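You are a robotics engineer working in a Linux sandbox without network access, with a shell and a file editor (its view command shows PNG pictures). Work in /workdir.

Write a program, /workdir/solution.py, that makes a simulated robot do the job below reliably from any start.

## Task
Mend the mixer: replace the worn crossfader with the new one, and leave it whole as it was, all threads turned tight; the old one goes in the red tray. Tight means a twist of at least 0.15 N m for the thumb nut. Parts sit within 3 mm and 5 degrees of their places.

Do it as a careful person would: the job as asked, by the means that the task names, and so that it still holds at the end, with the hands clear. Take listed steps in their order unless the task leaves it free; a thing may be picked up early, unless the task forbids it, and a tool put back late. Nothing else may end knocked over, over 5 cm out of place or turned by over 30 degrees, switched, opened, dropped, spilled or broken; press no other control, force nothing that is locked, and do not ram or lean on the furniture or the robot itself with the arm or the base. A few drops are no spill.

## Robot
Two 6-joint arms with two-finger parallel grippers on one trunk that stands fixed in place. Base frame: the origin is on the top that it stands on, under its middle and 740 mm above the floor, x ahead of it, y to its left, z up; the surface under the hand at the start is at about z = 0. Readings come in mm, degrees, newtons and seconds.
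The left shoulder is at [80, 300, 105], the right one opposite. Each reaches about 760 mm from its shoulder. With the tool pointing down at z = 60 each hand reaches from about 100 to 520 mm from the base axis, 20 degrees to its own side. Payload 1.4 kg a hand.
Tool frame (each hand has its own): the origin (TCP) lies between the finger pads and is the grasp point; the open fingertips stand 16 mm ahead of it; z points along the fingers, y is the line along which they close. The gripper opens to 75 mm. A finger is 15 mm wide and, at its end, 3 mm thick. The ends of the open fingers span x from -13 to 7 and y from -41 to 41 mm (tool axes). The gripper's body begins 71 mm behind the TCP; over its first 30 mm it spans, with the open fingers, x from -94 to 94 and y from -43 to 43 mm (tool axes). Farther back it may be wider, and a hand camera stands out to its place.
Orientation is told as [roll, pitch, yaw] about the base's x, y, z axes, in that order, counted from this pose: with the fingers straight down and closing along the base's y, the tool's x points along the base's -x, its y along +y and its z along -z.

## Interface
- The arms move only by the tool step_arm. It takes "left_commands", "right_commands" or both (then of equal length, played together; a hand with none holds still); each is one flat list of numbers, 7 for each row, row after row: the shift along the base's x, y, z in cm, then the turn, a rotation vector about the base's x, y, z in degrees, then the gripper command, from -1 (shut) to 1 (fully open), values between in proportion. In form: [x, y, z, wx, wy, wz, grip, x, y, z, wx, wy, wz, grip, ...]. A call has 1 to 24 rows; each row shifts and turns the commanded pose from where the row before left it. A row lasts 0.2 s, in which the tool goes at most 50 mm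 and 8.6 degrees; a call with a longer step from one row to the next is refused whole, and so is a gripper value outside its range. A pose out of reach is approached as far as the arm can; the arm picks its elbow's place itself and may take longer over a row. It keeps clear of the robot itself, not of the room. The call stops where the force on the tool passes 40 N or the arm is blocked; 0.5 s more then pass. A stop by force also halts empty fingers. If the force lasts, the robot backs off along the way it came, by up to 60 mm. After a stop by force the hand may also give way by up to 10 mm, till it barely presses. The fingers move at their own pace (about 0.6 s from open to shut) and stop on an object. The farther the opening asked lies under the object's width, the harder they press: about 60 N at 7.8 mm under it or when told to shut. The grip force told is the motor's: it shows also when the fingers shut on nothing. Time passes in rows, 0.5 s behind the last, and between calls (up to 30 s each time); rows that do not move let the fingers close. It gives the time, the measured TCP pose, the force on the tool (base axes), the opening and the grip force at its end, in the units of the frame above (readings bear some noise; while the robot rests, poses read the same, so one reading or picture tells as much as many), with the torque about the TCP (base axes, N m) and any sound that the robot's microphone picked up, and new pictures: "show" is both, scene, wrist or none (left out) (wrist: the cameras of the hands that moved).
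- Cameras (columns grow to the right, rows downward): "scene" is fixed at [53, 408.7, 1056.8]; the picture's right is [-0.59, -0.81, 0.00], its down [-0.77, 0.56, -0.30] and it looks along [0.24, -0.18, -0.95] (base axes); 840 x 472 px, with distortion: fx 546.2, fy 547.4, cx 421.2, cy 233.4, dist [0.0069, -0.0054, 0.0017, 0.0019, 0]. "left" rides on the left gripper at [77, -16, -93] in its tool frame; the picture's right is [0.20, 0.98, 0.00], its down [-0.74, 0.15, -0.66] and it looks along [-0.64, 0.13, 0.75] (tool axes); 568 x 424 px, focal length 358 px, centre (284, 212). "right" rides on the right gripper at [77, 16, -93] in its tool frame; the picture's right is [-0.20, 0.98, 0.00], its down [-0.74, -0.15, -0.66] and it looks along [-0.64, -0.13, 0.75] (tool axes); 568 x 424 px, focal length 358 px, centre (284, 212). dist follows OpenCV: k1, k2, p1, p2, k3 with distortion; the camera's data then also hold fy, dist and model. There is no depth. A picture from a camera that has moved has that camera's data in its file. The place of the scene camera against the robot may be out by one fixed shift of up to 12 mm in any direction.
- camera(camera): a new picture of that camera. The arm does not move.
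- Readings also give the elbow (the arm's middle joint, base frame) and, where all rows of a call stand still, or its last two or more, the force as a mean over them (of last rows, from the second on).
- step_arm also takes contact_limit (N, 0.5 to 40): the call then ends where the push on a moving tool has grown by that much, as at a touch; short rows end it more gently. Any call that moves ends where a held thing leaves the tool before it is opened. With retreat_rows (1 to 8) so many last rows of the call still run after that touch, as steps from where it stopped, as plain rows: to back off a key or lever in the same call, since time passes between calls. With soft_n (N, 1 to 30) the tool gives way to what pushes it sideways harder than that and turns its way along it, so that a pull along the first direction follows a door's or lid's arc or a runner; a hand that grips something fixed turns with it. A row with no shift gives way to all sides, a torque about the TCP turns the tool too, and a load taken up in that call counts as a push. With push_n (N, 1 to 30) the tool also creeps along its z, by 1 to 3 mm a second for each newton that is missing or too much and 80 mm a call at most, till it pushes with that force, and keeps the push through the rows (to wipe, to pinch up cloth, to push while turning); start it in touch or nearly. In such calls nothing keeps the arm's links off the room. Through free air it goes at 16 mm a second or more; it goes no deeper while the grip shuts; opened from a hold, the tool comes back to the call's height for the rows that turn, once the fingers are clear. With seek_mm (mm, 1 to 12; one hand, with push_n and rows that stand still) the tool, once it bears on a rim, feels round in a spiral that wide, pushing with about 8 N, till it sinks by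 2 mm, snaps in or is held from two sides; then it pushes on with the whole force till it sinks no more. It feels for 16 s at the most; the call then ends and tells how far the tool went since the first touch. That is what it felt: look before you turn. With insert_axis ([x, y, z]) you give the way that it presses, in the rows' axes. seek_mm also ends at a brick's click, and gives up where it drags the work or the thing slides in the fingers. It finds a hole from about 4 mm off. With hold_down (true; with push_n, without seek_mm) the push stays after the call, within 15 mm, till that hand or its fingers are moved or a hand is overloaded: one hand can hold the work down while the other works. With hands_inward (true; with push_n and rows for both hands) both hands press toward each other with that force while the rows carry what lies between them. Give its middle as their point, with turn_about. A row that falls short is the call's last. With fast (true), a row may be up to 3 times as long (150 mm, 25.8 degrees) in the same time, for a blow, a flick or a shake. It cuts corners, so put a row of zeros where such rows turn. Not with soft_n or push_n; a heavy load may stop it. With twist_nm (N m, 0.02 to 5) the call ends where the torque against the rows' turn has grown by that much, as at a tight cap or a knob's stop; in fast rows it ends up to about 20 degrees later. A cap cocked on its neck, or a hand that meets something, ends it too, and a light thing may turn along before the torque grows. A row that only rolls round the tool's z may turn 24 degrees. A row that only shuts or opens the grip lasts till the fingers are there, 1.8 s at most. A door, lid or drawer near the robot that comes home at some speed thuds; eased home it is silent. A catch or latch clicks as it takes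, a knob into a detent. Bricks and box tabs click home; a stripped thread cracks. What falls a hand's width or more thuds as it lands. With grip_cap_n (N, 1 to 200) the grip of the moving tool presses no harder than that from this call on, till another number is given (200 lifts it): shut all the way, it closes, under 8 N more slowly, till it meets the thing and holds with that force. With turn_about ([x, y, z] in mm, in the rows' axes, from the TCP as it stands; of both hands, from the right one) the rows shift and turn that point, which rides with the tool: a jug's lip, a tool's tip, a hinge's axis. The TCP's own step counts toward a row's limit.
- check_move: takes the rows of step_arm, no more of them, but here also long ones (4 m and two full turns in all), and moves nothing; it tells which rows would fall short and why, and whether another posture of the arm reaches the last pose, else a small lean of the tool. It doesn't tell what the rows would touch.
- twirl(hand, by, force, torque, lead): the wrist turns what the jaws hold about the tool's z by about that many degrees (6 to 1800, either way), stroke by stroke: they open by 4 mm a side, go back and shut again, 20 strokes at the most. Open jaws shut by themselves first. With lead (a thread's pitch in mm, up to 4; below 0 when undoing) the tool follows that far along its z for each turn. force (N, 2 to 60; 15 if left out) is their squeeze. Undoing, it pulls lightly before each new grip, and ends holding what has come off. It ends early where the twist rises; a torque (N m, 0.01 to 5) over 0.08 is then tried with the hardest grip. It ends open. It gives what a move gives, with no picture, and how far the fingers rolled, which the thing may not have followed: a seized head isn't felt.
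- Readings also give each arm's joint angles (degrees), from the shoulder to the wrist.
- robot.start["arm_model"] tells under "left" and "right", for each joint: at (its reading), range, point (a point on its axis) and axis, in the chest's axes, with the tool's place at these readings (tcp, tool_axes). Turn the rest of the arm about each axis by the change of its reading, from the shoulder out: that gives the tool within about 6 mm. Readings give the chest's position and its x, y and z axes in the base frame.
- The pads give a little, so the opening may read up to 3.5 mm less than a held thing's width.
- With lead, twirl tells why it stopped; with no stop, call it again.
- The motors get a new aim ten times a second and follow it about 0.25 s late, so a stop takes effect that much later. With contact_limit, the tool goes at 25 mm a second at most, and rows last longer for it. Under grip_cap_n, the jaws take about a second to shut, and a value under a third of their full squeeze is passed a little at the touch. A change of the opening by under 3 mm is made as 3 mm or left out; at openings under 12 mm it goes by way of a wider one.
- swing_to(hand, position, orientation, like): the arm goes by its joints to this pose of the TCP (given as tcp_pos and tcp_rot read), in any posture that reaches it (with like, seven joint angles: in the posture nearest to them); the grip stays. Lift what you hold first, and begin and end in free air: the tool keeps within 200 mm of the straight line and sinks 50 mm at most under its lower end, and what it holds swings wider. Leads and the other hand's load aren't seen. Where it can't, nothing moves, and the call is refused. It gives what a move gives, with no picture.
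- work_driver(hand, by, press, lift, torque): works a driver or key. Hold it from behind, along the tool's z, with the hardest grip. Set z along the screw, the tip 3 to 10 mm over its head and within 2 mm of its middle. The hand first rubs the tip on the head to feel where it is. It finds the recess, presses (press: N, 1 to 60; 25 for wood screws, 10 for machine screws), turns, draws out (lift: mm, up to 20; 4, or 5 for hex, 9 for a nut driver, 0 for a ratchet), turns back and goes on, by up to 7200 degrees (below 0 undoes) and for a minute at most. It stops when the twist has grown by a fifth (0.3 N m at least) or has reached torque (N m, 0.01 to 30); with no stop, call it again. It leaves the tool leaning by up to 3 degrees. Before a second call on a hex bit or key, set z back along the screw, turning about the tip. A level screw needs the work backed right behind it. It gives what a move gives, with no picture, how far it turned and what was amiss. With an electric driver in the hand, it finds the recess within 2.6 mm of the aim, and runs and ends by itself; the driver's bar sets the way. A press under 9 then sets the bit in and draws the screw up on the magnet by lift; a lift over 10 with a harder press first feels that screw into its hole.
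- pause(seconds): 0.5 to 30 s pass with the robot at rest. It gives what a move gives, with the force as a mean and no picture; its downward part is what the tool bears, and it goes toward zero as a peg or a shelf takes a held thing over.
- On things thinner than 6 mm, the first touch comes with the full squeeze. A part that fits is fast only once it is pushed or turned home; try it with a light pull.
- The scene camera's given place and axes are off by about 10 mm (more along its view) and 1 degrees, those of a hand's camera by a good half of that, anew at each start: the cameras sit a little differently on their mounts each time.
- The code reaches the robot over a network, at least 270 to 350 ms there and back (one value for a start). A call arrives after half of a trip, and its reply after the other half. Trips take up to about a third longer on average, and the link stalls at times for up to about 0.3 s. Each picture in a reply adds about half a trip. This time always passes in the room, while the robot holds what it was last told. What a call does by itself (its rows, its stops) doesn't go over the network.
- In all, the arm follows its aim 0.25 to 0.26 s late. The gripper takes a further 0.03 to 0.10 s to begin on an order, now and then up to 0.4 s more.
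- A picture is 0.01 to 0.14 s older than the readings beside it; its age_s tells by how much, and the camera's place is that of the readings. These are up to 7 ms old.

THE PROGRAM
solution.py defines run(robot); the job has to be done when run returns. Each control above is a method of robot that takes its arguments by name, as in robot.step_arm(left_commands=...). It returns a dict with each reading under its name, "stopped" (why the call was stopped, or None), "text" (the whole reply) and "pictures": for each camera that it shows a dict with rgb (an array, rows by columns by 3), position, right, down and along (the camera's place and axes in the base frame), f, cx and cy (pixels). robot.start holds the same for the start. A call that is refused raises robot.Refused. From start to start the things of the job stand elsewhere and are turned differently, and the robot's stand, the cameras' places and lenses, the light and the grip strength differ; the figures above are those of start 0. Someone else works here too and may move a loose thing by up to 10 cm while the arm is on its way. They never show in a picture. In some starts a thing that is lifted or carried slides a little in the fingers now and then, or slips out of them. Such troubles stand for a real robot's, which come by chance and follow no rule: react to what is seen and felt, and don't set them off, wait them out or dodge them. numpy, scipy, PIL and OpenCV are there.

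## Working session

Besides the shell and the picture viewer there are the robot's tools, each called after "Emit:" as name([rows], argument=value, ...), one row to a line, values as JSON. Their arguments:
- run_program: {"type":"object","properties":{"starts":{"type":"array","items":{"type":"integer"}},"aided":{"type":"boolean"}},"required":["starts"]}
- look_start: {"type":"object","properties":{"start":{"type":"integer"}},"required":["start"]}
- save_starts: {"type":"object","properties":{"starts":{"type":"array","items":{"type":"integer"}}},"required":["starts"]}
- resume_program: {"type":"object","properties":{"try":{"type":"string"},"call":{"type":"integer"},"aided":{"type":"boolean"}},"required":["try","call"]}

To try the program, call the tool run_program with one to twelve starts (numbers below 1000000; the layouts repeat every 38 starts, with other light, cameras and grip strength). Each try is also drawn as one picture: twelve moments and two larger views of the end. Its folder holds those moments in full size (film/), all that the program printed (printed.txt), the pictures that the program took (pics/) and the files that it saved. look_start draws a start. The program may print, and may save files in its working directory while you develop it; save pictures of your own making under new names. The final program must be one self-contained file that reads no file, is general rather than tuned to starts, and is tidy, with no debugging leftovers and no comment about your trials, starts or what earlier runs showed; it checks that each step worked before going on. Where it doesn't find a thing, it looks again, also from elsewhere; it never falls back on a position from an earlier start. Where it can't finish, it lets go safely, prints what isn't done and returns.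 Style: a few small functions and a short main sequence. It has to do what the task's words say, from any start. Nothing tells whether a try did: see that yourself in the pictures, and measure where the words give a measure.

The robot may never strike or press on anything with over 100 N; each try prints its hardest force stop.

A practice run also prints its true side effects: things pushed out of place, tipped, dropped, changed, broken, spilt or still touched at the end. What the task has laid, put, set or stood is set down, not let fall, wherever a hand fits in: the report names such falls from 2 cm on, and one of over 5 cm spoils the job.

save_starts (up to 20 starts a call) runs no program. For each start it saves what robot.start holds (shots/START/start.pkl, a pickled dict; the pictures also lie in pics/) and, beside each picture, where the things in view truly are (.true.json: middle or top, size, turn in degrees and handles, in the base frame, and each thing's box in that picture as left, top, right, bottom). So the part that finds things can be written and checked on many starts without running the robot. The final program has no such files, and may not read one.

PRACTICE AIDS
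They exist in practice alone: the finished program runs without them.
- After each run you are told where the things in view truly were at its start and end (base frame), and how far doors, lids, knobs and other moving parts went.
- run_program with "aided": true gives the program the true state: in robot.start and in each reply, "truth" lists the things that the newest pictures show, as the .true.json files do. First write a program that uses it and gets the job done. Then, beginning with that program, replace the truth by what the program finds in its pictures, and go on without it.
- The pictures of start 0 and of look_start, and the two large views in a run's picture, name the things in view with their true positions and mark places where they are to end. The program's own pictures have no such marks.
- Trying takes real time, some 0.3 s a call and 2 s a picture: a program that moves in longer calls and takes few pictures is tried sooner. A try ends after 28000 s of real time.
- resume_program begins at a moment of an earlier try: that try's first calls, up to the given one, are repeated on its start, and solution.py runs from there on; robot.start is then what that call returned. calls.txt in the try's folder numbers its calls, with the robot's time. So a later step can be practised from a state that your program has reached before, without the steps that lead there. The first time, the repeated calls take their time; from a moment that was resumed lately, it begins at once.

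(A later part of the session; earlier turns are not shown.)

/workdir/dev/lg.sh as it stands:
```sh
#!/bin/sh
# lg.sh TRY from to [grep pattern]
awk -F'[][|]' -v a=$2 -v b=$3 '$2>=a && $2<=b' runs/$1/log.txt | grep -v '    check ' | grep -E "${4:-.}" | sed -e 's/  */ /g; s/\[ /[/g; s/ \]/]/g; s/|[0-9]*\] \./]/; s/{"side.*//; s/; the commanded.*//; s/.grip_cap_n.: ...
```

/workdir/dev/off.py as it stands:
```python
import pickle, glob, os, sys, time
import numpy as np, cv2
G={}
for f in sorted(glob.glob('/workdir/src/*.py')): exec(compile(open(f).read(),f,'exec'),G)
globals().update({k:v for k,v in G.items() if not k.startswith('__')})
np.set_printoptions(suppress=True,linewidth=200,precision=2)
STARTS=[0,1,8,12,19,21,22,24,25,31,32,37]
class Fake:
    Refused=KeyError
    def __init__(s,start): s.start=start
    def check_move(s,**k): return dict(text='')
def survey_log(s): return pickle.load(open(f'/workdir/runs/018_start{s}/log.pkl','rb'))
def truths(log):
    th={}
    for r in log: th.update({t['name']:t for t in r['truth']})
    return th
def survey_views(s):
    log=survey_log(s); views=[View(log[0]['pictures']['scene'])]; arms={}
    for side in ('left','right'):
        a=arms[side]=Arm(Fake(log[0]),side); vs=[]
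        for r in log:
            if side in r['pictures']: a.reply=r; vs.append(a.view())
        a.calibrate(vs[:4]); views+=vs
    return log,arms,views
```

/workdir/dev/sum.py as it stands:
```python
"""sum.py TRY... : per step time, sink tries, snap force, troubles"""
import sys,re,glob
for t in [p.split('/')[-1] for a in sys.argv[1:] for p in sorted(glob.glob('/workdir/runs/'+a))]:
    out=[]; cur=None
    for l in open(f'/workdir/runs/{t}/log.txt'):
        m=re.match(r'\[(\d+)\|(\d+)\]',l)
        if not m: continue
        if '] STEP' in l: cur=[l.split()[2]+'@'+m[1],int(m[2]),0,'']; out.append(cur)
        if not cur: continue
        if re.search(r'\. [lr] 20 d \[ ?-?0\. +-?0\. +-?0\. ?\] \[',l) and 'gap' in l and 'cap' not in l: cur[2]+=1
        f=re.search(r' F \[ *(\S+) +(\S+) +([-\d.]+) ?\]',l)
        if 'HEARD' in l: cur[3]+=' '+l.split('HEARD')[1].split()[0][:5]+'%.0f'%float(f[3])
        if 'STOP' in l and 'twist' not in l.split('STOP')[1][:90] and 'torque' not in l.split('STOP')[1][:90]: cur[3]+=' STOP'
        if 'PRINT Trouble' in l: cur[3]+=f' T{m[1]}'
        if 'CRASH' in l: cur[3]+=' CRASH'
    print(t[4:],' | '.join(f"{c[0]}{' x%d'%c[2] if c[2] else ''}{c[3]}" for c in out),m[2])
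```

Emit:
run_program(starts=[21,25,3,4,5,7,9,10,11,14,15,16], aided=true)

```text
start 21: the program ran to its end; ended at 2002 s after 744 calls; force stops 0; side effects: none; picture: runs/033_start21/film.png
truly, at the start (base frame, mm): scratch mixer middle [308.0, 234.0, 38.0], turned -128.0 degrees; face plate middle [249.0, 280.0, 69.0], turned -128.0 degrees; new crossfader middle [193.0, 21.0, 10.0], turned -165.0 degrees; thumb nut middle [264.0, 376.0, 69.0], turned -128.0 degrees; black fader cap middle [300.0, 286.0, 72.0], turned -128.0 degrees; thumb nut middle [160.0, 241.0, 69.0], turned -128.0 degrees; black fader cap middle [256.0, 229.0, 72.0], turned -128.0 degrees; red fader cap middle [224.0, 299.0, 72.0], turned -128.0 degrees; scrap tray top [617.0, 301.0, 4.0], turned -127.0 degrees; cable tie tub middle [460.0, -346.0, 56.0], turned -135.0 degrees; jack packet middle [368.0, -424.0, 20.0], turned -128.0 degrees; contact cleaner tin middle [283.0, -509.0, 70.0], turned -135.0 degrees; red tray middle [617.0, 301.0, 13.0], turned -127.0 degrees; leaflet middle [832.0, 236.0, 133.0], turned -140.0 degrees
truly, at the end (base frame, mm): scratch mixer middle [308.0, 246.0, 38.0], turned -128.0 degrees; face plate middle [249.0, 294.0, 69.0], turned -128.0 degrees; new crossfader middle [224.0, 313.0, 54.0], turned -128.0 degrees; thumb nut middle [265.0, 389.0, 69.0], turned -31.0 degrees; black fader cap middle [301.0, 298.0, 72.0], turned -128.0 degrees; thumb nut middle [160.0, 255.0, 69.0], turned -49.0 degrees; black fader cap middle [256.0, 242.0, 72.0], turned -128.0 degrees; red fader cap middle [224.0, 313.0, 72.0], turned -128.0 degrees; worn crossfader middle [590.0, 296.0, 23.0], turned 66.0 degrees; scrap tray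 top [619.0, 303.0, 4.0], turned -127.0 degrees; contact cleaner tin middle [283.0, -509.0, 70.0], turned -135.0 degrees; jack packet middle [368.0, -424.0, 20.0], turned -128.0 degrees; cable tie tub middle [460.0, -346.0, 56.0], turned -135.0 degrees
[744] The mixer is mended.

start 25: the program ran to its end; ended at 132 s after 29 calls; force stops 0; side effects: none; picture: runs/033_start25/film.png
truly, at the start (base frame, mm): scratch mixer middle [328.0, -227.0, 38.0], turned 132.0 degrees; face plate middle [383.0, -177.0, 69.0], turned 132.0 degrees; thumb nut middle [475.0, -208.0, 69.0], turned 132.0 degrees; black fader cap middle [380.0, -228.0, 72.0], turned 132.0 degrees; thumb nut middle [361.0, -82.0, 69.0], turned 132.0 degrees; black fader cap middle [332.0, -175.0, 72.0], turned 132.0 degrees; red fader cap middle [407.0, -155.0, 72.0], turned 132.0 degrees; worn crossfader middle [407.0, -155.0, 54.0], turned 132.0 degrees; scrap tray top [451.0, -519.0, 4.0], turned 118.0 degrees; red tray middle [451.0, -519.0, 13.0], turned 118.0 degrees; leaflet middle [269.0, -677.0, 133.0], turned 127.0 degrees
truly, at the end (base frame, mm): scratch mixer middle [328.0, -227.0, 38.0], turned 132.0 degrees; face plate middle [383.0, -177.0, 69.0], turned 132.0 degrees; new crossfader middle [147.0, -125.0, 10.0], turned 157.0 degrees; thumb nut middle [475.0, -208.0, 69.0], turned 132.0 degrees; black fader cap middle [380.0, -228.0, 72.0], turned 132.0 degrees; thumb nut middle [361.0, -82.0, 69.0], turned 132.0 degrees; black fader cap middle [332.0, -175.0, 72.0], turned 132.0 degrees; red fader cap middle [407.0, -155.0, 72.0], turned 132.0 degrees; worn crossfader middle [407.0, -155.0, 54.0], turned 132.0 degrees; scrap tray top [451.0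, -519.0, 4.0], turned 118.0 degrees; red tray middle [451.0, -519.0, 13.0], turned 118.0 degrees; leaflet middle [269.0, -677.0, 133.0], turned 127.0 degrees
[29] Nothing is done: the mixer is not to be seen.

start 3: the program ran to its end; ended at 2224 s after 712 calls; force stops 0; side effects: none; picture: runs/033_start3/film.png
truly, at the start (base frame, mm): scratch mixer middle [348.0, 110.0, 38.0], turned -123.0 degrees; face plate middle [285.0, 151.0, 69.0], turned -123.0 degrees; new crossfader middle [262.0, 354.0, 10.0], turned 100.0 degrees; thumb nut middle [293.0, 248.0, 69.0], turned -123.0 degrees; thumb nut middle [199.0, 106.0, 69.0], turned -123.0 degrees; black fader cap middle [296.0, 101.0, 72.0], turned -123.0 degrees; red fader cap middle [258.0, 169.0, 72.0], turned -123.0 degrees; worn crossfader middle [258.0, 169.0, 54.0], turned -123.0 degrees; scrap tray top [374.0, 460.0, 4.0], turned -173.0 degrees; cable tie tub middle [389.0, -276.0, 56.0], turned -135.0 degrees; red tray middle [374.0, 460.0, 13.0], turned -173.0 degrees; jack packet middle [297.0, -354.0, 20.0], turned -128.0 degrees; contact cleaner tin middle [212.0, -438.0, 70.0], turned -135.0 degrees; leaflet middle [800.0, 279.0, 133.0], turned -149.0 degrees
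truly, at the end (base frame, mm): scratch mixer middle [348.0, 109.0, 38.0], turned -123.0 degrees; face plate middle [285.0, 150.0, 69.0], turned -123.0 degrees; new crossfader middle [259.0, 168.0, 54.0], turned 57.0 degrees; thumb nut middle [293.0, 248.0, 69.0], turned -21.0 degrees; black fader cap middle [336.0, 160.0, 72.0], turned -124.0 degrees; thumb nut middle [199.0, 106.0, 69.0], turned -28.0 degrees; black fader cap middle [296.0, 100.0, 72.0], turned -124.0 degrees; red fader cap middle [259.0, 168.0, 72.0], turned -123.0 degrees; worn crossfader middle [378.0, 463.0, 23.0], turned 7.0 degrees; scrap tray top [374.0, 460.0, 4.0], turned -173.0 degrees; contact cleaner tin middle [212.0, -438.0, 70.0], turned -135.0 degrees; jack packet middle [297.0, -354.0, 20.0], turned -128.0 degrees; cable tie tub middle [389.0, -276.0, 56.0], turned -135.0 degrees; red tray middle [374.0, 460.0, 13.0], turned -173.0 degrees
[712] The mixer is mended.

start 4: the program ran to its end; ended at 2072 s after 711 calls; force stops 0; side effects: none; picture: runs/033_start4/film.png
truly, at the start (base frame, mm): scratch mixer middle [287.0, 165.0, 38.0], turned -146.0 degrees; face plate middle [245.0, 227.0, 69.0], turned -146.0 degrees; new crossfader middle [143.0, -74.0, 10.0], turned 29.0 degrees; thumb nut middle [289.0, 314.0, 69.0], turned -146.0 degrees; black fader cap middle [296.0, 217.0, 72.0], turned -146.0 degrees; thumb nut middle [148.0, 219.0, 69.0], turned -146.0 degrees; black fader cap middle [236.0, 176.0, 72.0], turned -146.0 degrees; red fader cap middle [227.0, 254.0, 72.0], turned -146.0 degrees; worn crossfader middle [227.0, 254.0, 54.0], turned -146.0 degrees; scrap tray top [415.0, 384.0, 4.0], turned -115.0 degrees; cable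 tie tub middle [389.0, -346.0, 56.0], turned -135.0 degrees; red tray middle [415.0, 384.0, 13.0], turned -115.0 degrees; jack packet middle [297.0, -424.0, 20.0], turned -128.0 degrees; leaflet middle [712.0, 278.0, 133.0], turned -125.0 degrees; contact cleaner tin middle [212.0, -509.0, 70.0], turned -135.0 degrees
truly, at the end (base frame, mm): scratch mixer middle [287.0, 165.0, 38.0], turned -146.0 degrees; face plate middle [244.0, 227.0, 69.0], turned -146.0 degrees; new crossfader middle [228.0, 254.0, 54.0], turned 34.0 degrees; thumb nut middle [290.0, 314.0, 69.0], turned -31.0 degrees; black fader cap middle [296.0, 217.0, 72.0], turned -146.0 degrees; thumb nut middle [149.0, 219.0, 69.0], turned -55.0 degrees; black fader cap middle [236.0, 177.0, 72.0], turned -146.0 degrees; red fader cap middle [228.0, 254.0, 72.0], turned -147.0 degrees; worn crossfader middle [417.0, 385.0, 23.0], turned -115.0 degrees; scrap tray top [415.0, 384.0, 4.0], turned -115.0 degrees; jack packet middle [297.0, -424.0, 20.0], turned -128.0 degrees; contact cleaner tin middle [212.0, -509.0, 70.0], turned -135.0 degrees; cable tie tub middle [389.0, -346.0, 56.0], turned -135.0 degrees; red tray middle [415.0, 384.0, 13.0], turned -115.0 degrees
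[350] Trouble: stopped in row 5 (left hand): the held thing left the tool; the commanded pose is now the measured on
[711] The mixer is mended.

start 5: the program ran to its end; ended at 2082 s after 686 calls; force stops 0; side effects: none; picture: runs/033_start5/film.png
truly, at the start (base frame, mm): scratch mixer middle [310.0, 202.0, 38.0], turned -144.0 degrees; face plate middle [265.0, 263.0, 69.0], turned -144.0 degrees; new crossfader middle [150.0, 78.0, 10.0], turned -45.0 degrees; thumb nut middle [306.0, 351.0, 69.0], turned -144.0 degrees; black fader cap middle [316.0, 254.0, 72.0], turned -144.0 degrees; thumb nut middle [169.0, 251.0, 69.0], turned -144.0 degrees; black fader cap middle [258.0, 212.0, 72.0], turned -144.0 degrees; red fader cap middle [246.0, 289.0, 72.0], turned -144.0 degrees; worn crossfader middle [246.0, 289.0, 54.0], turned -144.0 degrees; scrap tray top [549.0, 308.0, 4.0], turned -140.0 degrees; cable tie tub middle [460.0, -346.0, 56.0], turned -135.0 degrees; jack packet middle [368.0, -424.0, 20.0], turned -128.0 degrees; red tray middle [549.0, 308.0, 13.0], turned -140.0 degrees; contact cleaner tin middle [283.0, -509.0, 70.0], turned -135.0 degrees; leaflet middle [835.0, 298.0, 133.0], turned -125.0 degrees
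truly, at the end (base frame, mm): scratch mixer middle [310.0, 202.0, 38.0], turned -144.0 degrees; face plate middle [265.0, 262.0, 69.0], turned -144.0 degrees; new crossfader middle [247.0, 288.0, 54.0], turned -144.0 degrees; thumb nut middle [307.0, 351.0, 69.0], turned 0.0 degrees; black fader cap middle [317.0, 254.0, 72.0], turned -144.0 degrees; thumb nut middle [169.0, 250.0, 69.0], turned -4.0 degrees; black fader cap middle [258.0, 211.0, 72.0], turned 36.0 degrees; red fader cap middle [247.0, 288.0, 72.0], turned -144.0 degrees; worn crossfader middle [552.0, 309.0, 23.0], turned 70.0 degrees; scrap tray top [549.0, 308.0, 4.0], turned -140.0 degrees; contact cleaner tin middle [283.0, -509.0, 70.0], turned -135.0 degrees; jack packet middle [368.0, -424.0, 20.0], turned -128.0 degrees; cable tie tub middle [460.0, -346.0, 56.0], turned -135.0 degrees; red tray middle [549.0, 308.0, 13.0], turned -140.0 degrees
[686] The mixer is mended.

start 7: the program ran to its end; ended at 937 s after 305 calls; force stops 0; side effects: none; picture: runs/033_start7/film.png
truly, at the start (base frame, mm): scratch mixer middle [354.0, 209.0, 38.0], turned -128.0 degrees; face plate middle [294.0, 254.0, 69.0], turned -128.0 degrees; thumb nut middle [309.0, 350.0, 69.0], turned -128.0 degrees; black fader cap middle [346.0, 260.0, 72.0], turned -128.0 degrees; thumb nut middle [205.0, 216.0, 69.0], turned -128.0 degrees; black fader cap middle [302.0, 203.0, 72.0], turned -128.0 degrees; red fader cap middle [269.0, 274.0, 72.0], turned -128.0 degrees; scrap tray top [505.0, 391.0, 4.0], turned -150.0 degrees; cable tie tub middle [460.0, -346.0, 56.0], turned -135.0 degrees; jack packet middle [368.0, -424.0, 20.0], turned -128.0 degrees; red tray middle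 [505.0, 391.0, 13.0], turned -150.0 degrees; contact cleaner tin middle [283.0, -509.0, 70.0], turned -135.0 degrees; leaflet middle [793.0, 199.0, 133.0], turned -147.0 degrees
truly, at the end (base frame, mm): scratch mixer middle [354.0, 206.0, 38.0], turned -126.0 degrees; face plate middle [137.0, -88.0, 11.0], turned -133.0 degrees; new crossfader middle [363.0, 503.0, 19.0], turned 122.0 degrees; black fader cap middle [280.0, 461.0, 9.0], turned -43.0 degrees; thumb nut middle [223.0, 422.0, 8.0], turned -46.0 degrees; red fader cap middle [441.0, 524.0, 9.0], turned 48.0 degrees; worn crossfader middle [542.0, 429.0, 36.0], turned -151.0 degrees; scrap tray top [508.0, 393.0, 4.0], turned -151.0 degrees; contact cleaner tin middle [283.0, -509.0, 70.0], turned -135.0 degrees; jack packet middle [368.0, -424.0, 20.0], turned -128.0 degrees; cable tie tub middle [460.0, -346.0, 56.0], turned -135.0 degrees; red tray middle [508.0, 393.0, 13.0], turned -151.0 degrees
[294] Trouble: the worn crossfader is not in the tray.
[296] Trouble: there is no way to move the worn crossfader.
[298] Trouble: there is no way to move the worn crossfader.
[300] Trouble: there is no way to move the worn crossfader.
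[305] Not done: scrap the worn crossfader, put in the new crossfader, lay on the face plate, screw on the left nut,

start 9: the program ran to its end; ended at 2109 s after 708 calls; force stops 0; side effects: none; picture: runs/033_start9/film.png
truly, at the start (base frame, mm): scratch mixer middle [291.0, 126.0, 38.0], turned -138.0 degrees; face plate middle [241.0, 182.0, 69.0], turned -138.0 degrees; new crossfader middle [149.0, -31.0, 10.0], turned 84.0 degrees; thumb nut middle [274.0, 274.0, 69.0], turned -138.0 degrees; black fader cap middle [293.0, 178.0, 72.0], turned -138.0 degrees; thumb nut middle [147.0, 161.0, 69.0], turned -138.0 degrees; black fader cap middle [239.0, 130.0, 72.0], turned -138.0 degrees; red fader cap middle [220.0, 206.0, 72.0], turned -138.0 degrees; scrap tray top [470.0, 304.0, 4.0], turned -150.0 degrees; red tray middle [470.0, 304.0, 13.0], turned -150.0 degrees; cable tie tub middle [389.0, -417.0, 56.0], turned -135.0 degrees; jack packet middle [297.0, -495.0, 20.0], turned -128.0 degrees; contact cleaner tin middle [212.0, -580.0, 70.0], turned -135.0 degrees; leaflet middle [737.0, 242.0, 133.0], turned -144.0 degrees
truly, at the end (base frame, mm): scratch mixer middle [293.0, 130.0, 38.0], turned -140.0 degrees; face plate middle [245.0, 188.0, 69.0], turned -139.0 degrees; new crossfader middle [224.0, 211.0, 54.0], turned -140.0 degrees; thumb nut middle [279.0, 278.0, 69.0], turned -33.0 degrees; black fader cap middle [296.0, 182.0, 72.0], turned -139.0 degrees; black fader cap middle [240.0, 136.0, 72.0], turned -140.0 degrees; red fader cap middle [224.0, 211.0, 72.0], turned -139.0 degrees; worn crossfader middle [471.0, 304.0, 23.0], turned -135.0 degrees; scrap tray top [470.0, 304.0, 4.0], turned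 -150.0 degrees; cable tie tub middle [389.0, -417.0, 56.0], turned -135.0 degrees; jack packet middle [297.0, -495.0, 20.0], turned -128.0 degrees; contact cleaner tin middle [212.0, -580.0, 70.0], turned -135.0 degrees; red tray middle [470.0, 304.0, 13.0], turned -150.0 degrees
[708] The mixer is mended.

start 10: the program ran to its end; ended at 1585 s after 527 calls; force stops 0; side effects: none; picture: runs/033_start10/film.png
truly, at the start (base frame, mm): scratch mixer middle [326.0, 89.0, 38.0], turned -136.0 degrees; face plate middle [274.0, 143.0, 69.0], turned -136.0 degrees; new crossfader middle [149.0, 12.0, 10.0], turned 25.0 degrees; thumb nut middle [303.0, 236.0, 69.0], turned -136.0 degrees; black fader cap middle [326.0, 141.0, 72.0], turned -136.0 degrees; thumb nut middle [180.0, 119.0, 69.0], turned -136.0 degrees; black fader cap middle [273.0, 91.0, 72.0], turned -136.0 degrees; red fader cap middle [252.0, 166.0, 72.0], turned -136.0 degrees; worn crossfader middle [252.0, 166.0, 54.0], turned -136.0 degrees; scrap tray top [528.0, 327.0, 4.0], turned 153.0 degrees; cable tie tub middle [424.0, -382.0, 56.0], turned -135.0 degrees; red tray middle [528.0, 327.0, 13.0], turned 153.0 degrees; jack packet middle [332.0, -460.0, 20.0], turned -128.0 degrees; contact cleaner tin middle [247.0, -544.0, 70.0], turned -135.0 degrees; leaflet middle [793.0, 195.0, 133.0], turned -129.0 degrees
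truly, at the end (base frame, mm): scratch mixer middle [326.0, 89.0, 38.0], turned -137.0 degrees; face plate middle [304.0, 200.0, 86.0], turned -140.0 degrees; new crossfader middle [173.0, -73.0, 19.0], turned 32.0 degrees; thumb nut middle [253.0, -110.0, 8.0], turned 151.0 degrees; thumb nut middle [384.0, 282.0, 8.0], turned -32.0 degrees; black fader cap middle [92.0, 69.0, 9.0], turned 105.0 degrees; red fader cap middle [27.0, 134.0, 9.0], turned 77.0 degrees; worn crossfader middle [253.0, 167.0, 54.0], turned -137.0 degrees; scrap tray top [528.0, 327.0, 4.0], turned 153.0 degrees; jack packet middle [332.0, -460.0, 20.0], turned -128.0 degrees; contact cleaner tin middle [247.0, -544.0, 70.0], turned -135.0 degrees; cable tie tub middle [424.0, -382.0, 56.0], turned -135.0 degrees; red tray middle [528.0, 327.0, 13.0], turned 153.0 degrees
[99] Trouble: there is no way to move the new crossfader.
[319] Trouble: stopped in row 7 (left hand): the held thing left the tool; the commanded pose is now the measured on
[373] Trouble: the worn crossfader is never where it was.
[423] Trouble: the worn crossfader is never where it was.
[473] Trouble: the worn crossfader is never where it was.
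[523] Trouble: the worn crossfader is never where it was.
[527] Not done: scrap the worn crossfader, put in the new crossfader, lay on the face plate, screw on the left nut,

start 11: the program ran to its end; ended at 2042 s after 703 calls; force stops 0; side effects: none; picture: runs/033_start11/film.png
truly, at the start (base frame, mm): scratch mixer middle [322.0, 144.0, 38.0], turned -132.0 degrees; face plate middle [267.0, 194.0, 69.0], turned -132.0 degrees; new crossfader middle [186.0, -1.0, 10.0], turned 95.0 degrees; thumb nut middle [289.0, 289.0, 69.0], turned -132.0 degrees; black fader cap middle [318.0, 196.0, 72.0], turned -132.0 degrees; thumb nut middle [175.0, 163.0, 69.0], turned -132.0 degrees; black fader cap middle [270.0, 143.0, 72.0], turned -132.0 degrees; red fader cap middle [243.0, 216.0, 72.0], turned -132.0 degrees; worn crossfader middle [243.0, 216.0, 54.0], turned -132.0 degrees; scrap tray top [526.0, 382.0, 4.0], turned -151.0 degrees; cable tie tub middle [389.0, -346.0, 56.0], turned -135.0 degrees; red tray middle [526.0, 382.0, 13.0], turned -151.0 degrees; jack packet middle [297.0, -424.0, 20.0], turned -128.0 degrees; contact cleaner tin middle [212.0, -509.0, 70.0], turned -135.0 degrees; leaflet middle [832.0, 210.0, 133.0], turned -138.0 degrees
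truly, at the end (base frame, mm): scratch mixer middle [320.0, 144.0, 38.0], turned -132.0 degrees; face plate middle [264.0, 195.0, 69.0], turned -132.0 degrees; new crossfader middle [240.0, 215.0, 54.0], turned 48.0 degrees; thumb nut middle [286.0, 289.0, 69.0], turned -36.0 degrees; black fader cap middle [316.0, 196.0, 72.0], turned -132.0 degrees; thumb nut middle [172.0, 162.0, 69.0], turned -43.0 degrees; black fader cap middle [268.0, 143.0, 72.0], turned -132.0 degrees; red fader cap middle [240.0, 215.0, 72.0], turned -133.0 degrees; worn crossfader middle [518.0, 376.0, 23.0], turned -151.0 degrees; scrap tray top [526.0, 382.0, 4.0], turned -151.0 degrees; jack packet middle [297.0, -424.0, 20.0], turned -128.0 degrees; contact cleaner tin middle [212.0, -509.0, 70.0], turned -135.0 degrees; cable tie tub middle [389.0, -346.0, 56.0], turned -135.0 degrees; red tray middle [526.0, 382.0, 13.0], turned -151.0 degrees
[703] The mixer is mended.

start 14: the program ran to its end; ended at 2213 s after 774 calls; force stops 0; side effects: none; picture: runs/033_start14/film.png
truly, at the start (base frame, mm): scratch mixer middle [324.0, 131.0, 38.0], turned -128.0 degrees; face plate middle [265.0, 176.0, 69.0], turned -128.0 degrees; thumb nut middle [279.0, 272.0, 69.0], turned -128.0 degrees; red fader cap middle [239.0, 196.0, 72.0], turned -128.0 degrees; scrap tray top [493.0, 319.0, 4.0], turned -121.0 degrees; cable tie tub middle [460.0, -346.0, 56.0], turned -135.0 degrees; red tray middle [493.0, 319.0, 13.0], turned -121.0 degrees; jack packet middle [368.0, -424.0, 20.0], turned -128.0 degrees; contact cleaner tin middle [283.0, -509.0, 70.0], turned -135.0 degrees; leaflet middle [763.0, 255.0, 133.0], turned -146.0 degrees
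truly, at the end (base frame, mm): scratch mixer middle [324.0, 131.0, 38.0], turned -128.0 degrees; face plate middle [266.0, 177.0, 69.0], turned -128.0 degrees; new crossfader middle [239.0, 196.0, 54.0], turned 52.0 degrees; thumb nut middle [279.0, 273.0, 69.0], turned -77.0 degrees; black fader cap middle [316.0, 182.0, 72.0], turned -128.0 degrees; red fader cap middle [239.0, 196.0, 72.0], turned 53.0 degrees; worn crossfader middle [493.0, 318.0, 23.0], turned 75.0 degrees; scrap tray top [493.0, 319.0, 4.0], turned -121.0 degrees; contact cleaner tin middle [283.0, -509.0, 70.0], turned -135.0 degrees; jack packet middle [368.0, -424.0, 20.0], turned -128.0 degrees; cable tie tub middle [460.0, -346.0, 56.0], turned -135.0 degrees; red tray middle [493.0, 319.0, 13.0], turned -121.0 degrees
[95] Trouble: stopped in row 7 (left hand): the held thing left the tool; the commanded pose is now the measured on
[715] Trouble: the red cap does not go onto its seat.
[774] The mixer is mended.

start 15: the program ran to its end; ended at 2046 s after 699 calls; force stops 0; side effects: none; picture: runs/033_start15/film.png
truly, at the start (base frame, mm): scratch mixer middle [341.0, 162.0, 38.0], turned -145.0 degrees; face plate middle [298.0, 223.0, 69.0], turned -145.0 degrees; new crossfader middle [150.0, 31.0, 10.0], turned 140.0 degrees; thumb nut middle [340.0, 311.0, 69.0], turned -145.0 degrees; black fader cap middle [349.0, 214.0, 72.0], turned -145.0 degrees; thumb nut middle [201.0, 213.0, 69.0], turned -145.0 degrees; black fader cap middle [290.0, 172.0, 72.0], turned -145.0 degrees; red fader cap middle [279.0, 249.0, 72.0], turned -145.0 degrees; worn crossfader middle [279.0, 249.0, 54.0], turned -145.0 degrees; scrap tray top [507.0,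 380.0, 4.0], turned -171.0 degrees; cable tie tub middle [460.0, -346.0, 56.0], turned -135.0 degrees; jack packet middle [368.0, -424.0, 20.0], turned -128.0 degrees; red tray middle [507.0, 380.0, 13.0], turned -171.0 degrees; contact cleaner tin middle [283.0, -509.0, 70.0], turned -135.0 degrees; leaflet middle [817.0, 185.0, 133.0], turned -146.0 degrees
truly, at the end (base frame, mm): scratch mixer middle [341.0, 162.0, 38.0], turned -145.0 degrees; face plate middle [298.0, 224.0, 69.0], turned -145.0 degrees; new crossfader middle [280.0, 249.0, 54.0], turned -145.0 degrees; thumb nut middle [341.0, 311.0, 69.0], turned -30.0 degrees; black fader cap middle [349.0, 214.0, 72.0], turned -144.0 degrees; thumb nut middle [201.0, 213.0, 69.0], turned -30.0 degrees; black fader cap middle [290.0, 172.0, 72.0], turned -144.0 degrees; red fader cap middle [280.0, 249.0, 72.0], turned -145.0 degrees; worn crossfader middle [510.0, 382.0, 23.0], turned -171.0 degrees; scrap tray top [507.0, 380.0, 4.0], turned -171.0 degrees; contact cleaner tin middle [283.0, -509.0, 70.0], turned -135.0 degrees; jack packet middle [368.0, -424.0, 20.0], turned -128.0 degrees; cable tie tub middle [460.0, -346.0, 56.0], turned -135.0 degrees; red tray middle [507.0, 380.0, 13.0], turned -171.0 degrees
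[333] Trouble: the fingers do not get around the new crossfader.
[699] The mixer is mended.

start 16: the program ran to its end; ended at 2047 s after 721 calls; force stops 0; side effects: none; picture: runs/033_start16/film.png
truly, at the start (base frame, mm): scratch mixer middle [374.0, 1.0, 38.0], turned -124.0 degrees; face plate middle [312.0, 44.0, 69.0], turned -124.0 degrees; new crossfader middle [241.0, 232.0, 10.0], turned -155.0 degrees; thumb nut middle [322.0, 140.0, 69.0], turned -124.0 degrees; black fader cap middle [363.0, 53.0, 72.0], turned -124.0 degrees; thumb nut middle [226.0, 0.0, 69.0], turned -124.0 degrees; black fader cap middle [323.0, -7.0, 72.0], turned -124.0 degrees; red fader cap middle [286.0, 62.0, 72.0], turned -124.0 degrees; scrap tray top [403.0, 314.0, 4.0], turned -130.0 degrees; red tray middle [403.0, 314.0, 13.0], turned -130.0 degrees; cable tie tub middle [389.0, -417.0, 56.0], turned -135.0 degrees; jack packet middle [297.0, -495.0, 20.0], turned -128.0 degrees; contact cleaner tin middle [212.0, -580.0, 70.0], turned -135.0 degrees; leaflet middle [752.0, 189.0, 133.0], turned -130.0 degrees
truly, at the end (base frame, mm): scratch mixer middle [375.0, 2.0, 38.0], turned -124.0 degrees; face plate middle [313.0, 43.0, 69.0], turned -125.0 degrees; thumb nut middle [322.0, 141.0, 69.0], turned -18.0 degrees; black fader cap middle [364.0, 53.0, 72.0], turned -125.0 degrees; thumb nut middle [226.0, 1.0, 69.0], turned 153.0 degrees; black fader cap middle [323.0, -7.0, 72.0], turned -124.0 degrees; red fader cap middle [286.0, 62.0, 72.0], turned -125.0 degrees; worn crossfader middle [403.0, 316.0, 23.0], turned -130.0 degrees; scrap tray top [403.0, 314.0, 4.0], turned -130.0 degrees; cable tie tub middle [389.0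, -417.0, 56.0], turned -135.0 degrees; jack packet middle [297.0, -495.0, 20.0], turned -128.0 degrees; red tray middle [403.0, 314.0, 13.0], turned -130.0 degrees; contact cleaner tin middle [212.0, -580.0, 70.0], turned -135.0 degrees
[721] The mixer is mended.
```

```bash
cd /workdir; python3 dev/sum.py '033_*'; W=200 sh dev/lg.sh 033_start4 344 353 | head -14;  W=200 sh dev/lg.sh 033_start14 90 99 | head -14; W=200 sh dev/lg.sh 033_start10 315 325 | head -16
```

```text
start10 0@19 T99 | 1@103 pop-2 | 2@130 pop2 | 3@156 pop-2 | 4@181 | 5@243 | 6@306 STOP T319 | 7@325 T373 T423 T473 T523 1584
start11 0@19 | 1@69 pop-1 | 2@95 pop-1 | 3@121 pop-1 | 4@145 | 5@207 | 6@267 | 7@295 pop-0 | 8@324 x1 snap19 | 9@357 x1 | 10@395 x1 | 11@484 x1 | 12@570 x1 snap24 | 13@612 x1 snap23 | 14@653 x2 snap21 2042
start14 0@19 | 1@79 pop1 STOP T95 | 2@98 pop1 | 3@123 pop-2 | 4@147 | 5@206 | 6@266 | 7@293 pop-2 | 8@321 x1 snap15 | 9@353 x1 | 10@382 x2 | 11@474 x1 | 12@559 x1 snap23 | 13@600 x2 snap16 | 14@645 x8 T715 snap18 2213
start15 0@19 | 1@72 pop-1 | 2@98 pop-2 | 3@123 pop-0 | 4@147 | 5@207 | 6@269 | 7@296 pop-1 | 8@323 x1 T333 snap13 | 9@367 x1 | 10@398 x1 | 11@485 x1 | 12@571 x1 snap16 | 13@609 x1 snap15 | 14@649 x2 snap19 2046
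start16 0@19 | 1@49 pop1 | 2@79 pop-1 | 3@107 pop-1 | 4@132 | 5@192 | 6@255 | 7@282 pop-0 | 8@308 x1 snap17 | 9@340 x1 | 10@367 x2 | 11@460 x1 | 12@545 x1 snap26 | 13@605 x1 snap26 | 14@669 x2 snap25 2047
start21 0@18 | 1@70 pop-1 | 2@95 pop-0 | 3@118 pop-1 | 4@143 | 5@204 | 6@290 | 7@317 pop1 | 8@341 x1 snap20 | 9@373 x1 | 10@401 x1 | 11@485 x1 | 12@626 x1 snap18 | 13@666 x1 snap14 | 14@703 x1 snap24 2002
start25  131
start3 0@19 | 1@79 pop-2 | 2@105 pop-1 | 3@129 pop1 | 4@155 | 5@216 | 6@278 | 7@303 pop-0 | 8@330 x1 snap20 | 9@364 x1 | 10@395 x1 | 11@482 x1 | 12@567 x1 snap20 | 13@611 x2 snap13 | 14@659 x2 snap26 2223
start4 0@19 | 1@82 pop1 | 2@105 pop-1 | 3@129 pop-0 | 4@155 | 5@213 | 6@277 | 7@309 pop-2 | 8@337 x1 STOP T350 snap22 | 9@386 x1 | 10@416 x2 | 11@507 x1 | 12@595 x1 snap20 | 13@633 x1 snap17 | 14@670 x1 snap23 2072
start5 0@18 | 1@76 pop-1 | 2@102 pop-1 | 3@128 pop-1 | 4@151 | 5@212 | 6@273 | 7@300 pop-2 | 8@328 x1 snap21 | 9@366 x1 | 10@395 x1 | 11@480 x1 | 12@568 x1 snap24 | 13@607 x1 snap24 | 14@648 x1 snap15 2082
start7 0@19 | 1@53 pop-0 | 2@78 pop-0 | 3@104 pop-1 | 4@128 | 5@188 | 6@248 | 7@274 pop-1 T294 T296 T298 T300 936
start9 0@19 | 1@69 pop-3 | 2@94 pop-2 | 3@120 pop-0 | 4@143 | 5@221 | 6@290 | 7@316 pop-2 | 8@340 x1 snap15 | 9@374 x1 | 10@402 x2 | 11@491 x1 | 12@581 x1 snap17 | 13@620 x1 snap27 | 14@661 x2 snap18 2108
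[344] l 9 d [0.4 -1.5 1.1] [-1.2 0.6 -0.5] -> [122.4 -9.9 102.] [-0.3 0. 13.8] gap 37.0 F [0.1 -0.4 -0.1] Tz 0.0 PIC 
[344|1040] find new crossfader 1 (array([121.3, -7.3, 7.5]), -167)
[344|1040] locate new crossfader at [121.3 -7.3 7.5] up [0. -0. 1.] hd -167 truth [([126.0, 8.0, 19.0], 15.0)]
[345] l 14 d [-1. 2.5 -44.6] [0.2 0.1 -0.5] -> [121.5 -7.8 57.6] [-0.2 0.2 13.5] gap 37.0 F [-0.6 -1.4 -0.1] Tz -0.02 PIC 
[345|1046] track new crossfader True q=0.74 moved [0.9 1.6 -3.8 0.2 -0.6 -0.2] miss [0.7 2. -53.9]
[346] l 13 d [0.4 1.9 -28.9] [0.4 -0.7 -0.4] -> [122.1 -6.1 29.5] [0. -0.7 13.2] gap 37.0 F [0.9 0. 0.1] Tz -0.01 PIC 
[346|1050] track new crossfader True q=0.63 moved [-1.5 1.3 -3.1 -0.1 0.4 0.] miss [-1.4 1.6 -28.9]
[347] l 11 d [-1.5 1.6 -3.9] [-0. 0.5 0.] -> [120.5 -4.1 25.6] [0.1 0. 13.] gap 37.0 F [0.5 0.2 -0.4] Tz -0.02 PIC 
[347|1053] track new crossfader True q=0.60 moved [0.1 -0.4 1.4 -0. 0.2 -0.1] miss [0.3 -0.7 -23.6]
[348] l 11 d [0.4 -0.7 1.4] [-0.1 0. 0.1] -> [120.5 -4.6 25.8] [0.2 -0.1 13.3] gap 37.0 F [0.5 0.4 0.2] Tz 0.01 PIC 
[348|1057] track new crossfader True q=0.60 moved [0.2 0.2 -0.8 -0.1 0.3 0.1] miss [0.5 -0. -24.6]
[349] l 1 d [0. 0. 0.] [0. 0. 0.] -> [120.8 -4.4 25.8] [0.2 -0.1 13.3] gap 19.4 F [-1.1 0. -0.3] Tz 0.01 {cap200} 
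[350] l 5 d [-0.1 0.1 45.] [0. 0. 0.] -> [120.6 -3.7 68.6] [0.5 0. 13.1] gap 0.0 F [-0.2 0.8 -0.3] Tz -0.01 STOP stopped in row 5 (left hand): the held thing left the tool
[350|1060] PRINT Trouble: stopped in row 5 (left hand): the held thing left the tool
[90] l 1 d [0. 0. 8.] [-0.1 -0.1 0.] -> [317.3 178.8 83.9] [-0.7 -0.2 -131.8] gap 13.3 F [-2.2 2.5 -11.6] Tz 0.01 
[91] l 1 d [0. 0. 8.] [-0.2 -0.3 0.] -> [320.6 177.5 107.5] [1.1 -0.1 -131.7] gap 13.3 F [2.6 -1.7 0.8] Tz 0.02 HEARD pop 
[92|276] plan left cap w13.5 lean0 to [100. 40. 0.] roll 98->-5
[94] l 24 d [-219.5 -136.9 59.8] [1.1 0.2 56.7] -> [101.2 41.6 166.1] [0.1 0.8 -75.2] gap 13.3 F [0.5 -0.5 0.1] Tz -0.03 
[95] l 14 d [-0. 0.4 -95.] [-0. 0. 0.] -> [99. 42.4 70.9] [-0.2 0.3 -75.4] gap 0.0 F [-0.2 -0.5 0.3] Tz 0.03 PIC STOP stopped in row 7 (left hand): the held thing left the tool
[95|285] PRINT Trouble: stopped in row 7 (left hand): the held thing left the tool
[96] l 1 d [0.8 -0.4 -0.4] [-0.2 -0.1 -0.1] -> [99.3 42.4 70.9] [-0.2 0.3 -75.4] gap 0.0 F [-1.1 -0.4 -0.4] Tz 0.0 
[97] l 1 d [0. 0. 0.] [0. 0. 0.] -> [99.4 42.4 70.9] [-0.2 0.3 -75.4] gap 31.8 F [1.2 -0.3 0.7] Tz -0.01 
[98] l 6 d [0. -0.1 50.] [0. 0. 0.] -> [98.8 43.6 116.5] [-0.1 0.7 -75.4] gap 31.8 F [-0.7 -0.3 -1.] Tz 0.01 PIC 
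[98|289] find left cap 1 (array([125.2, -9.7, -0.]), 74)
[98|289] locate left cap at [125.2 -9.7 -0.] up [-0. -0. 1.] hd -106 truth [([128.0, -8.0, 9.0], -103.0)]
[98|289] STEP 2 pull_off right cap 
[315] l 1 d [0. 0. 0.] [0. 0. 0.] -> [349.9 205.5 77.8] [-2.5 2.4 -47.7] gap 11.8 F [-1. 0.9 -0.4] Tz -0.05 {cap200} 
[316] l 6 d [-0.1 0. 55.] [0. 0. 0.] -> [352.7 205.1 125.7] [-2.1 2.6 -47.8] gap 11.8 F [-1. -0.2 -4.1] Tz -0.01 
[317|988] plan face plate w11.6 lean0 to [300. 420. 0.] roll 27->79
[319] l 24 d [35.3 253.5 -54.1] [-0.8 -3.8 -12.3] -> [384.6 306.9 136.6] [-1.5 1. -52.6] gap 0.0 F [-1.1 -0.1 -0.9] Tz 0.06 STOP stopped in row 7 (left hand): the held thing left the tool
[319|991] PRINT Trouble: stopped in row 7 (left hand): the held thing left the tool
[320] l 1 d [0.7 0.2 0.2] [0. -0.1 -0.1] -> [384.4 307. 136.8] [-1.5 1.1 -52.6] gap 0.0 F [-2.3 0.2 -0.8] Tz -0.01 
[321] l 1 d [0. 0. 0.] [0. 0. 0.] -> [384.6 307. 136.8] [-1.5 1.1 -52.6] gap 30.0 F [-2.1 -0.7 0.6] Tz -0.02 
[322] l 2 d [0. 0. 10.] [0. 0. 0.] -> [384.3 306.7 146.7] [-1.4 1. -52.7] gap 30.0 F [-3.8 -0.2 -2.5] Tz -0.01 PIC 
[322|994] find face plate 1 None
[324] l 24 d [-190.4 -30.3 5.1] [0. -0.9 42.9] -> [195.1 277.8 151.] [0.5 0.5 -9.9] gap 74.8 F [0.6 -0.4 0.9] Tz 0.04 
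[325] l 7 d [1.4 -0.9 -1.2] [-0.9 -0.6 -0.3] -> [196.1 276.3 150.2] [-0.1 0. -10.1] gap 74.8 F [-0.2 -0.1 -1.3] Tz -0.01 PIC 
[325|1003] find face plate 1 (array([355. , 193.3, 2.3]), 39)
[325|1003] locate face plate at [355. 193.3 2.3] up [0. -0. 1.] hd 39 truth []
[325|1003] STEP 7 scrap worn crossfader 
```

```bash
cd /workdir && python3 - <<'E'
import cv2,numpy as np
a=cv2.imread('runs/033_start10/film.png')[600:]; b=cv2.imread('runs/033_start7/film.png')[600:]
cv2.imwrite('tmp/o.png',np.vstack([a,b]))
E
W=210 sh dev/lg.sh 033_start7 274 296 | tail -22
```

```text
[281|890] track worn crossfader True q=0.47 moved [0.5 -0.2 0.3 -0. -0. -0.] miss [2.9 4.5 -24.2]
[282] l 1 d [0. 0. 0.] [0. 0. 0.] -> [262.9 265. 56.3] [1.3 -18.8 50.8] gap 19.2 F [0.3 -1. -0.5] Tz 0.02 {cap200} 
[283] l 1 d [0. 0. 8.] [0. 0. 0.] -> [262.3 264.5 56.5] [1.4 -18.7 50.6] gap 19.2 F [1.2 0.6 -10.8] Tz -0.05 
[284] l 1 d [0. 0. 8.] [0. -0.1 0.1] -> [261.1 265.7 69.2] [1.6 -18.6 50.7] gap 19.0 F [-0.4 0.2 -1.] Tz 0.01 HEARD pop 
[285|894] plan worn crossfader w19.1 lean20 to [532.2 434.7 -3.3] roll -63->-14
[287] l 24 d [264.3 163. -0.6] [1.1 -1.7 -20.5] -> [525.5 427.9 71.3] [1.7 -20.4 29.9] gap 19.0 F [3. 2.2 1.3] Tz -0.08 
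[288] l 7 d [1.2 2. 1.5] [-0.2 -0.8 -0.6] -> [526.4 430. 70.1] [1.2 -20.6 29.8] gap 19.0 F [0.7 -0.7 -0.4] Tz 0.02 PIC 
[288|903] inspect worn crossfader q=0.42 moved [-1. -0.6 1.4 0.8 -1.4 -0.]
[288|903] find red tray 1 (array([537.8, 423.8, -21.4]), 27)
[288|903] locate red tray at [537.8 423.8 -21.4] up [0. 0. 1.] hd 27 truth [([532.0, 432.0, 67.0], -148.0)]
[289] l 14 d [7.3 -8.8 -47.] [-1.1 1.4 -3.2] -> [540.3 426.7 44.9] [0.9 -22.2 26.8] gap 19.0 F [-0.6 0.3 6.3] Tz 0.01 
[290] l 1 d [0. 0. -5.] [0. 0. 0.] -> [541.6 426.6 44.] [0.8 -22.5 26.8] gap 19.0 F [-3.1 0.2 6.] Tz -0.02 
[291] l 1 d [0. 0. -5.] [0. 0.2 0.] -> [544.2 427.6 43.8] [0.7 -23.1 26.9] gap 19.0 F [1.6 1.1 8.5] Tz 0.0 
[292] l 1 d [3.9 0.9 5.9] [0.2 -1.1 0.1] -> [543.9 429. 43.9] [0.7 -23.2 27.] gap 19.0 F [-7.1 -1.2 4.8] Tz 0.03 
[293] l 1 d [0. 0. 0.] [0. 0. 0.] -> [540.8 426.4 32.5] [1.1 -21.9 26.8] gap 37.0 F [-1.4 -0.1 0.2] Tz -0.01 
[294] l 6 d [1.1 0.2 50.] [0. 0. 0.] -> [539.2 424.8 71.9] [1.3 -20.7 26.8] gap 37.0 F [-0.7 -1.5 -0.1] Tz 0.0 PIC 
[294|913] find worn crossfader 1 (array([544.9, 429.6, 16.7]), -153)
[294|913] locate worn crossfader at [544.9 429.6 16.7] up [-0. -0. 1.] hd -153 truth [([542.0, 429.0, 36.0], -151.0)]
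[294|913] PRINT Trouble: the worn crossfader is not in the tray.
[295] l 3 d [-6.1 -3. -18.9] [-0.5 2.4 0.] -> [534.9 422.1 56.1] [1.2 -18.5 26.7] gap 37.0 F [-1. 1. -0.3] Tz -0.02 
[296] l 6 d [0.5 0.2 50.] [0. 0. 0.] -> [533.7 421.1 102.8] [1.3 -18.3 26.7] gap 37.0 F [-2.3 -1.3 -1.2] Tz -0.01 PIC 
[296|918] PRINT Trouble: there is no way to move the worn crossfader.
```

View /workdir/tmp/o.png

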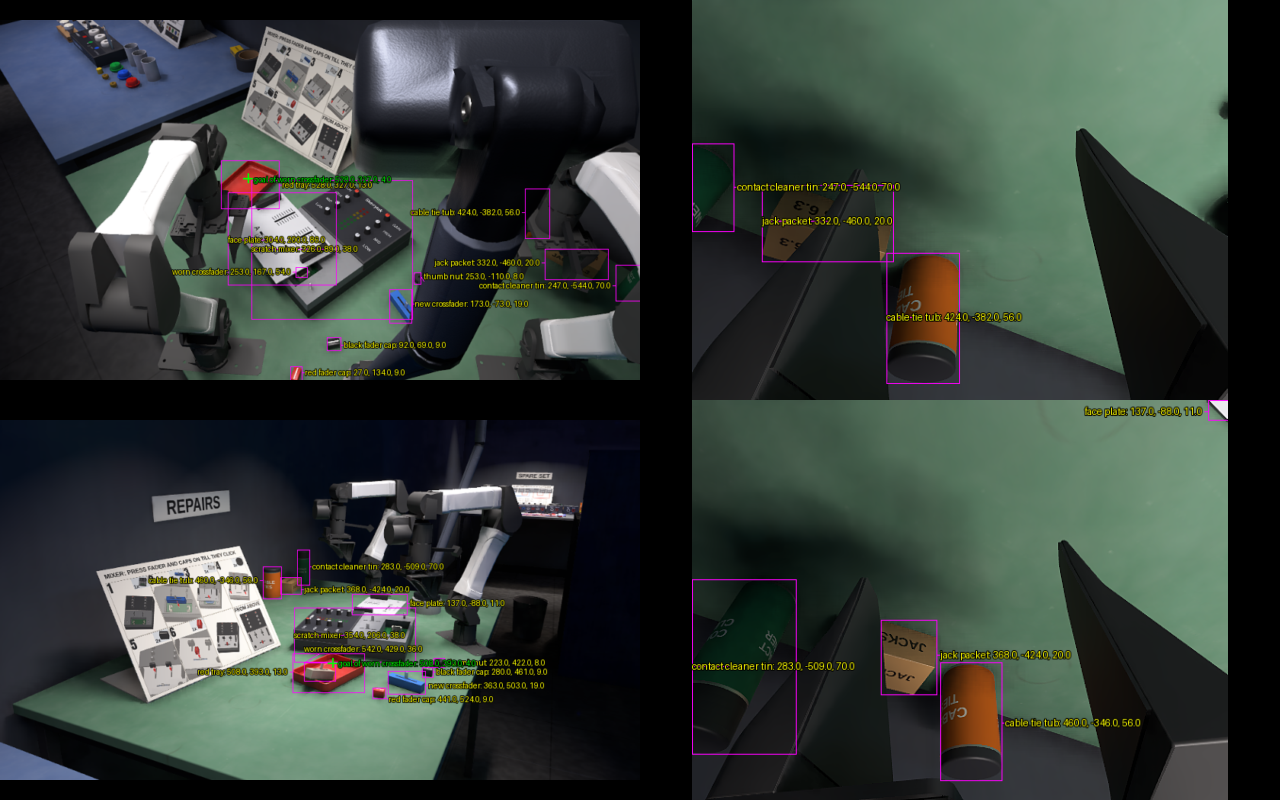

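```bash
cd /workdir && cat dev/refind.py; W=200 sh dev/lg.sh 033_start7 0 20 'find|locate|SURVEY'; W=200 sh dev/lg.sh 033_start25 0 30 'find|locate|SURVEY'; python3 dev/refind.py 033_start7:288 033_start25:19
```

```text
import sys; sys.path.insert(0,'/workdir/dev')
from off import *
def load_find(f):
    d=pickle.load(open(f,'rb')); sh=lambda l:[(Shape(*o),p) for o,p in l]
    d['views']=[View(dict(rgb=cv2.imdecode(v['rgb'],1),f=v['lens'][0],fy=v['lens'][1],cx=v['centre'][0]+.5,cy=v['centre'][1]+.5),v['camera'],sh(v['hand'])) for v in d['views']]
    m=Mixer(); al={t.name:t for t in [m,red_tray(),crossfader('new crossfader',BLUE,BLUE),*m.parts]}
    if d['name']=='mixer': m.parts=[al[n] for n in d['parts']]
    d['thing']=al[d['name']]; d['thing'].place=d['old']; d['others']=sh(d['others']); return d
_m0=G['measure']
def explain(d,top=16):
    out=[]
    def m(view,thing,guess,doubt,others,search,*a):
        p,s=_m0(view,thing,guess,doubt,others,search,*a)
        out.append(f"{chr(10)+'  v'+str(d['views'].index(view))+' '+str(guess[:3,3].round())+' %.0f'%heading(guess) if search>10 else ''} -> {p[:3,3].round()} {heading(p):.0f} up{p[2,2]:.0f} s{s:.2f}"); return p,s
    G['measure']=m; r=find(d['views'],d['thing'],d['others']); G['measure']=_m0
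    print(''.join(out[:top])); return r
if __name__=='__main__':
    ims=[]
    for a in sys.argv[1:]:
        t,c=a.split(':')
        for f in glob.glob(f'/workdir/runs/{t}/finds/{int(c):04d}*'):
            d=load_find(f); print(f,'old',None if d['old'] is None else (d['old'][:3,3],round(heading(d['old'])))); r=explain(d)
            v=d['views'][-1]; im=np.clip(255*(v.rgb/255)**.7,0,255).astype(np.uint8)
            if r is not None:
                for u in v.pixels(apply(r,Edges(v,d['thing'].shape,r,v.hand+d['others'],30).points)): cv2.circle(im,tuple(u.round().astype(int).tolist()),1,(255,255,0),-1)
            ims.append(cv2.resize(np.hstack([im,np.array(TINTS)[v.tints.argmax(0)].astype(np.uint8)]),(852,318),interpolation=cv2.INTER_AREA))
    cv2.imwrite('/workdir/tmp/o.png',np.vstack(ims)[...,::-1])
[7|22] find mixer 10 (array([346.2, 199.9, -4.4]), -130)
[16|62] find red tray 17 (array([532.2, 434.8, -7.3]), 30)
[16|62] find new crossfader 17 (array([260.9, 59.3, -3.3]), 116)
[19|85] find mixer 1 (array([346.2, 200.8, -4.5]), -130)
[19|85] locate mixer at [346.2 200.8 -4.5] up [0. -0. 1.] hd -130 truth [([354.0, 209.0, 38.0], -128.0)]
[19|85] SURVEY left [('mixer', array([346.2, 200.8]), -130), ('red tray', array([532.2, 434.8]), 30), ('new crossfader', array([260.9, 59.3]), 116)]
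[7|22] find mixer 10 (array([290.5, -255.4, 13.5]), 131)
[16|66] find red tray 17 (array([451.2, -515.6, 5.5]), 120)
[16|66] find new crossfader 17 (array([149.3, -134.6, 2.]), -20)
[19|92] find mixer 1 None
[21|100] find mixer 1 None
[23|107] find mixer 1 None
[25|116] find mixer 1 None
[27|122] find mixer 1 None
[29|131] find mixer 1 None
/workdir/runs/033_start7/finds/0288_red-tray.pkl old (array([532.2 , 434.78,  -7.29]), 30)

  v0 [532. 435.  -7.] 30 -> [540. 425. -21.] 27 up1 s0.31 -> [538. 424. -21.] 27 up1 s0.31
/workdir/runs/033_start25/finds/0019_mixer.pkl old (array([ 290.54, -255.42,   13.54]), 131)

  v0 [ 291. -255.   14.] 131 -> [ 284. -273.    1.] 134 up1 s0.14
  v0 [ 310. -233.   10.] 126 -> [ 313. -231.    7.] 128 up1 s0.15
  v0 [ 431. -145.   10.] -54 -> [ 423. -141.    4.] -47 up1 s0.16 -> [ 424. -138.    1.] -46 up1 s0.19
  v0 [ 292. -174.   10.] 78 -> [ 287. -163.    5.] 77 up1 s0.04
  v0 [ 439. -205.   10.] -102 -> [ 429. -204.   -6.] -103 up1 s0.08
  v0 [ 299. -139.   10.] 30 -> [ 302. -140.   11.] 29 up1 s0.05
  v0 [ 374. -269.   10.] -150 -> [ 374. -278.   11.] -151 up1 s0.07
```

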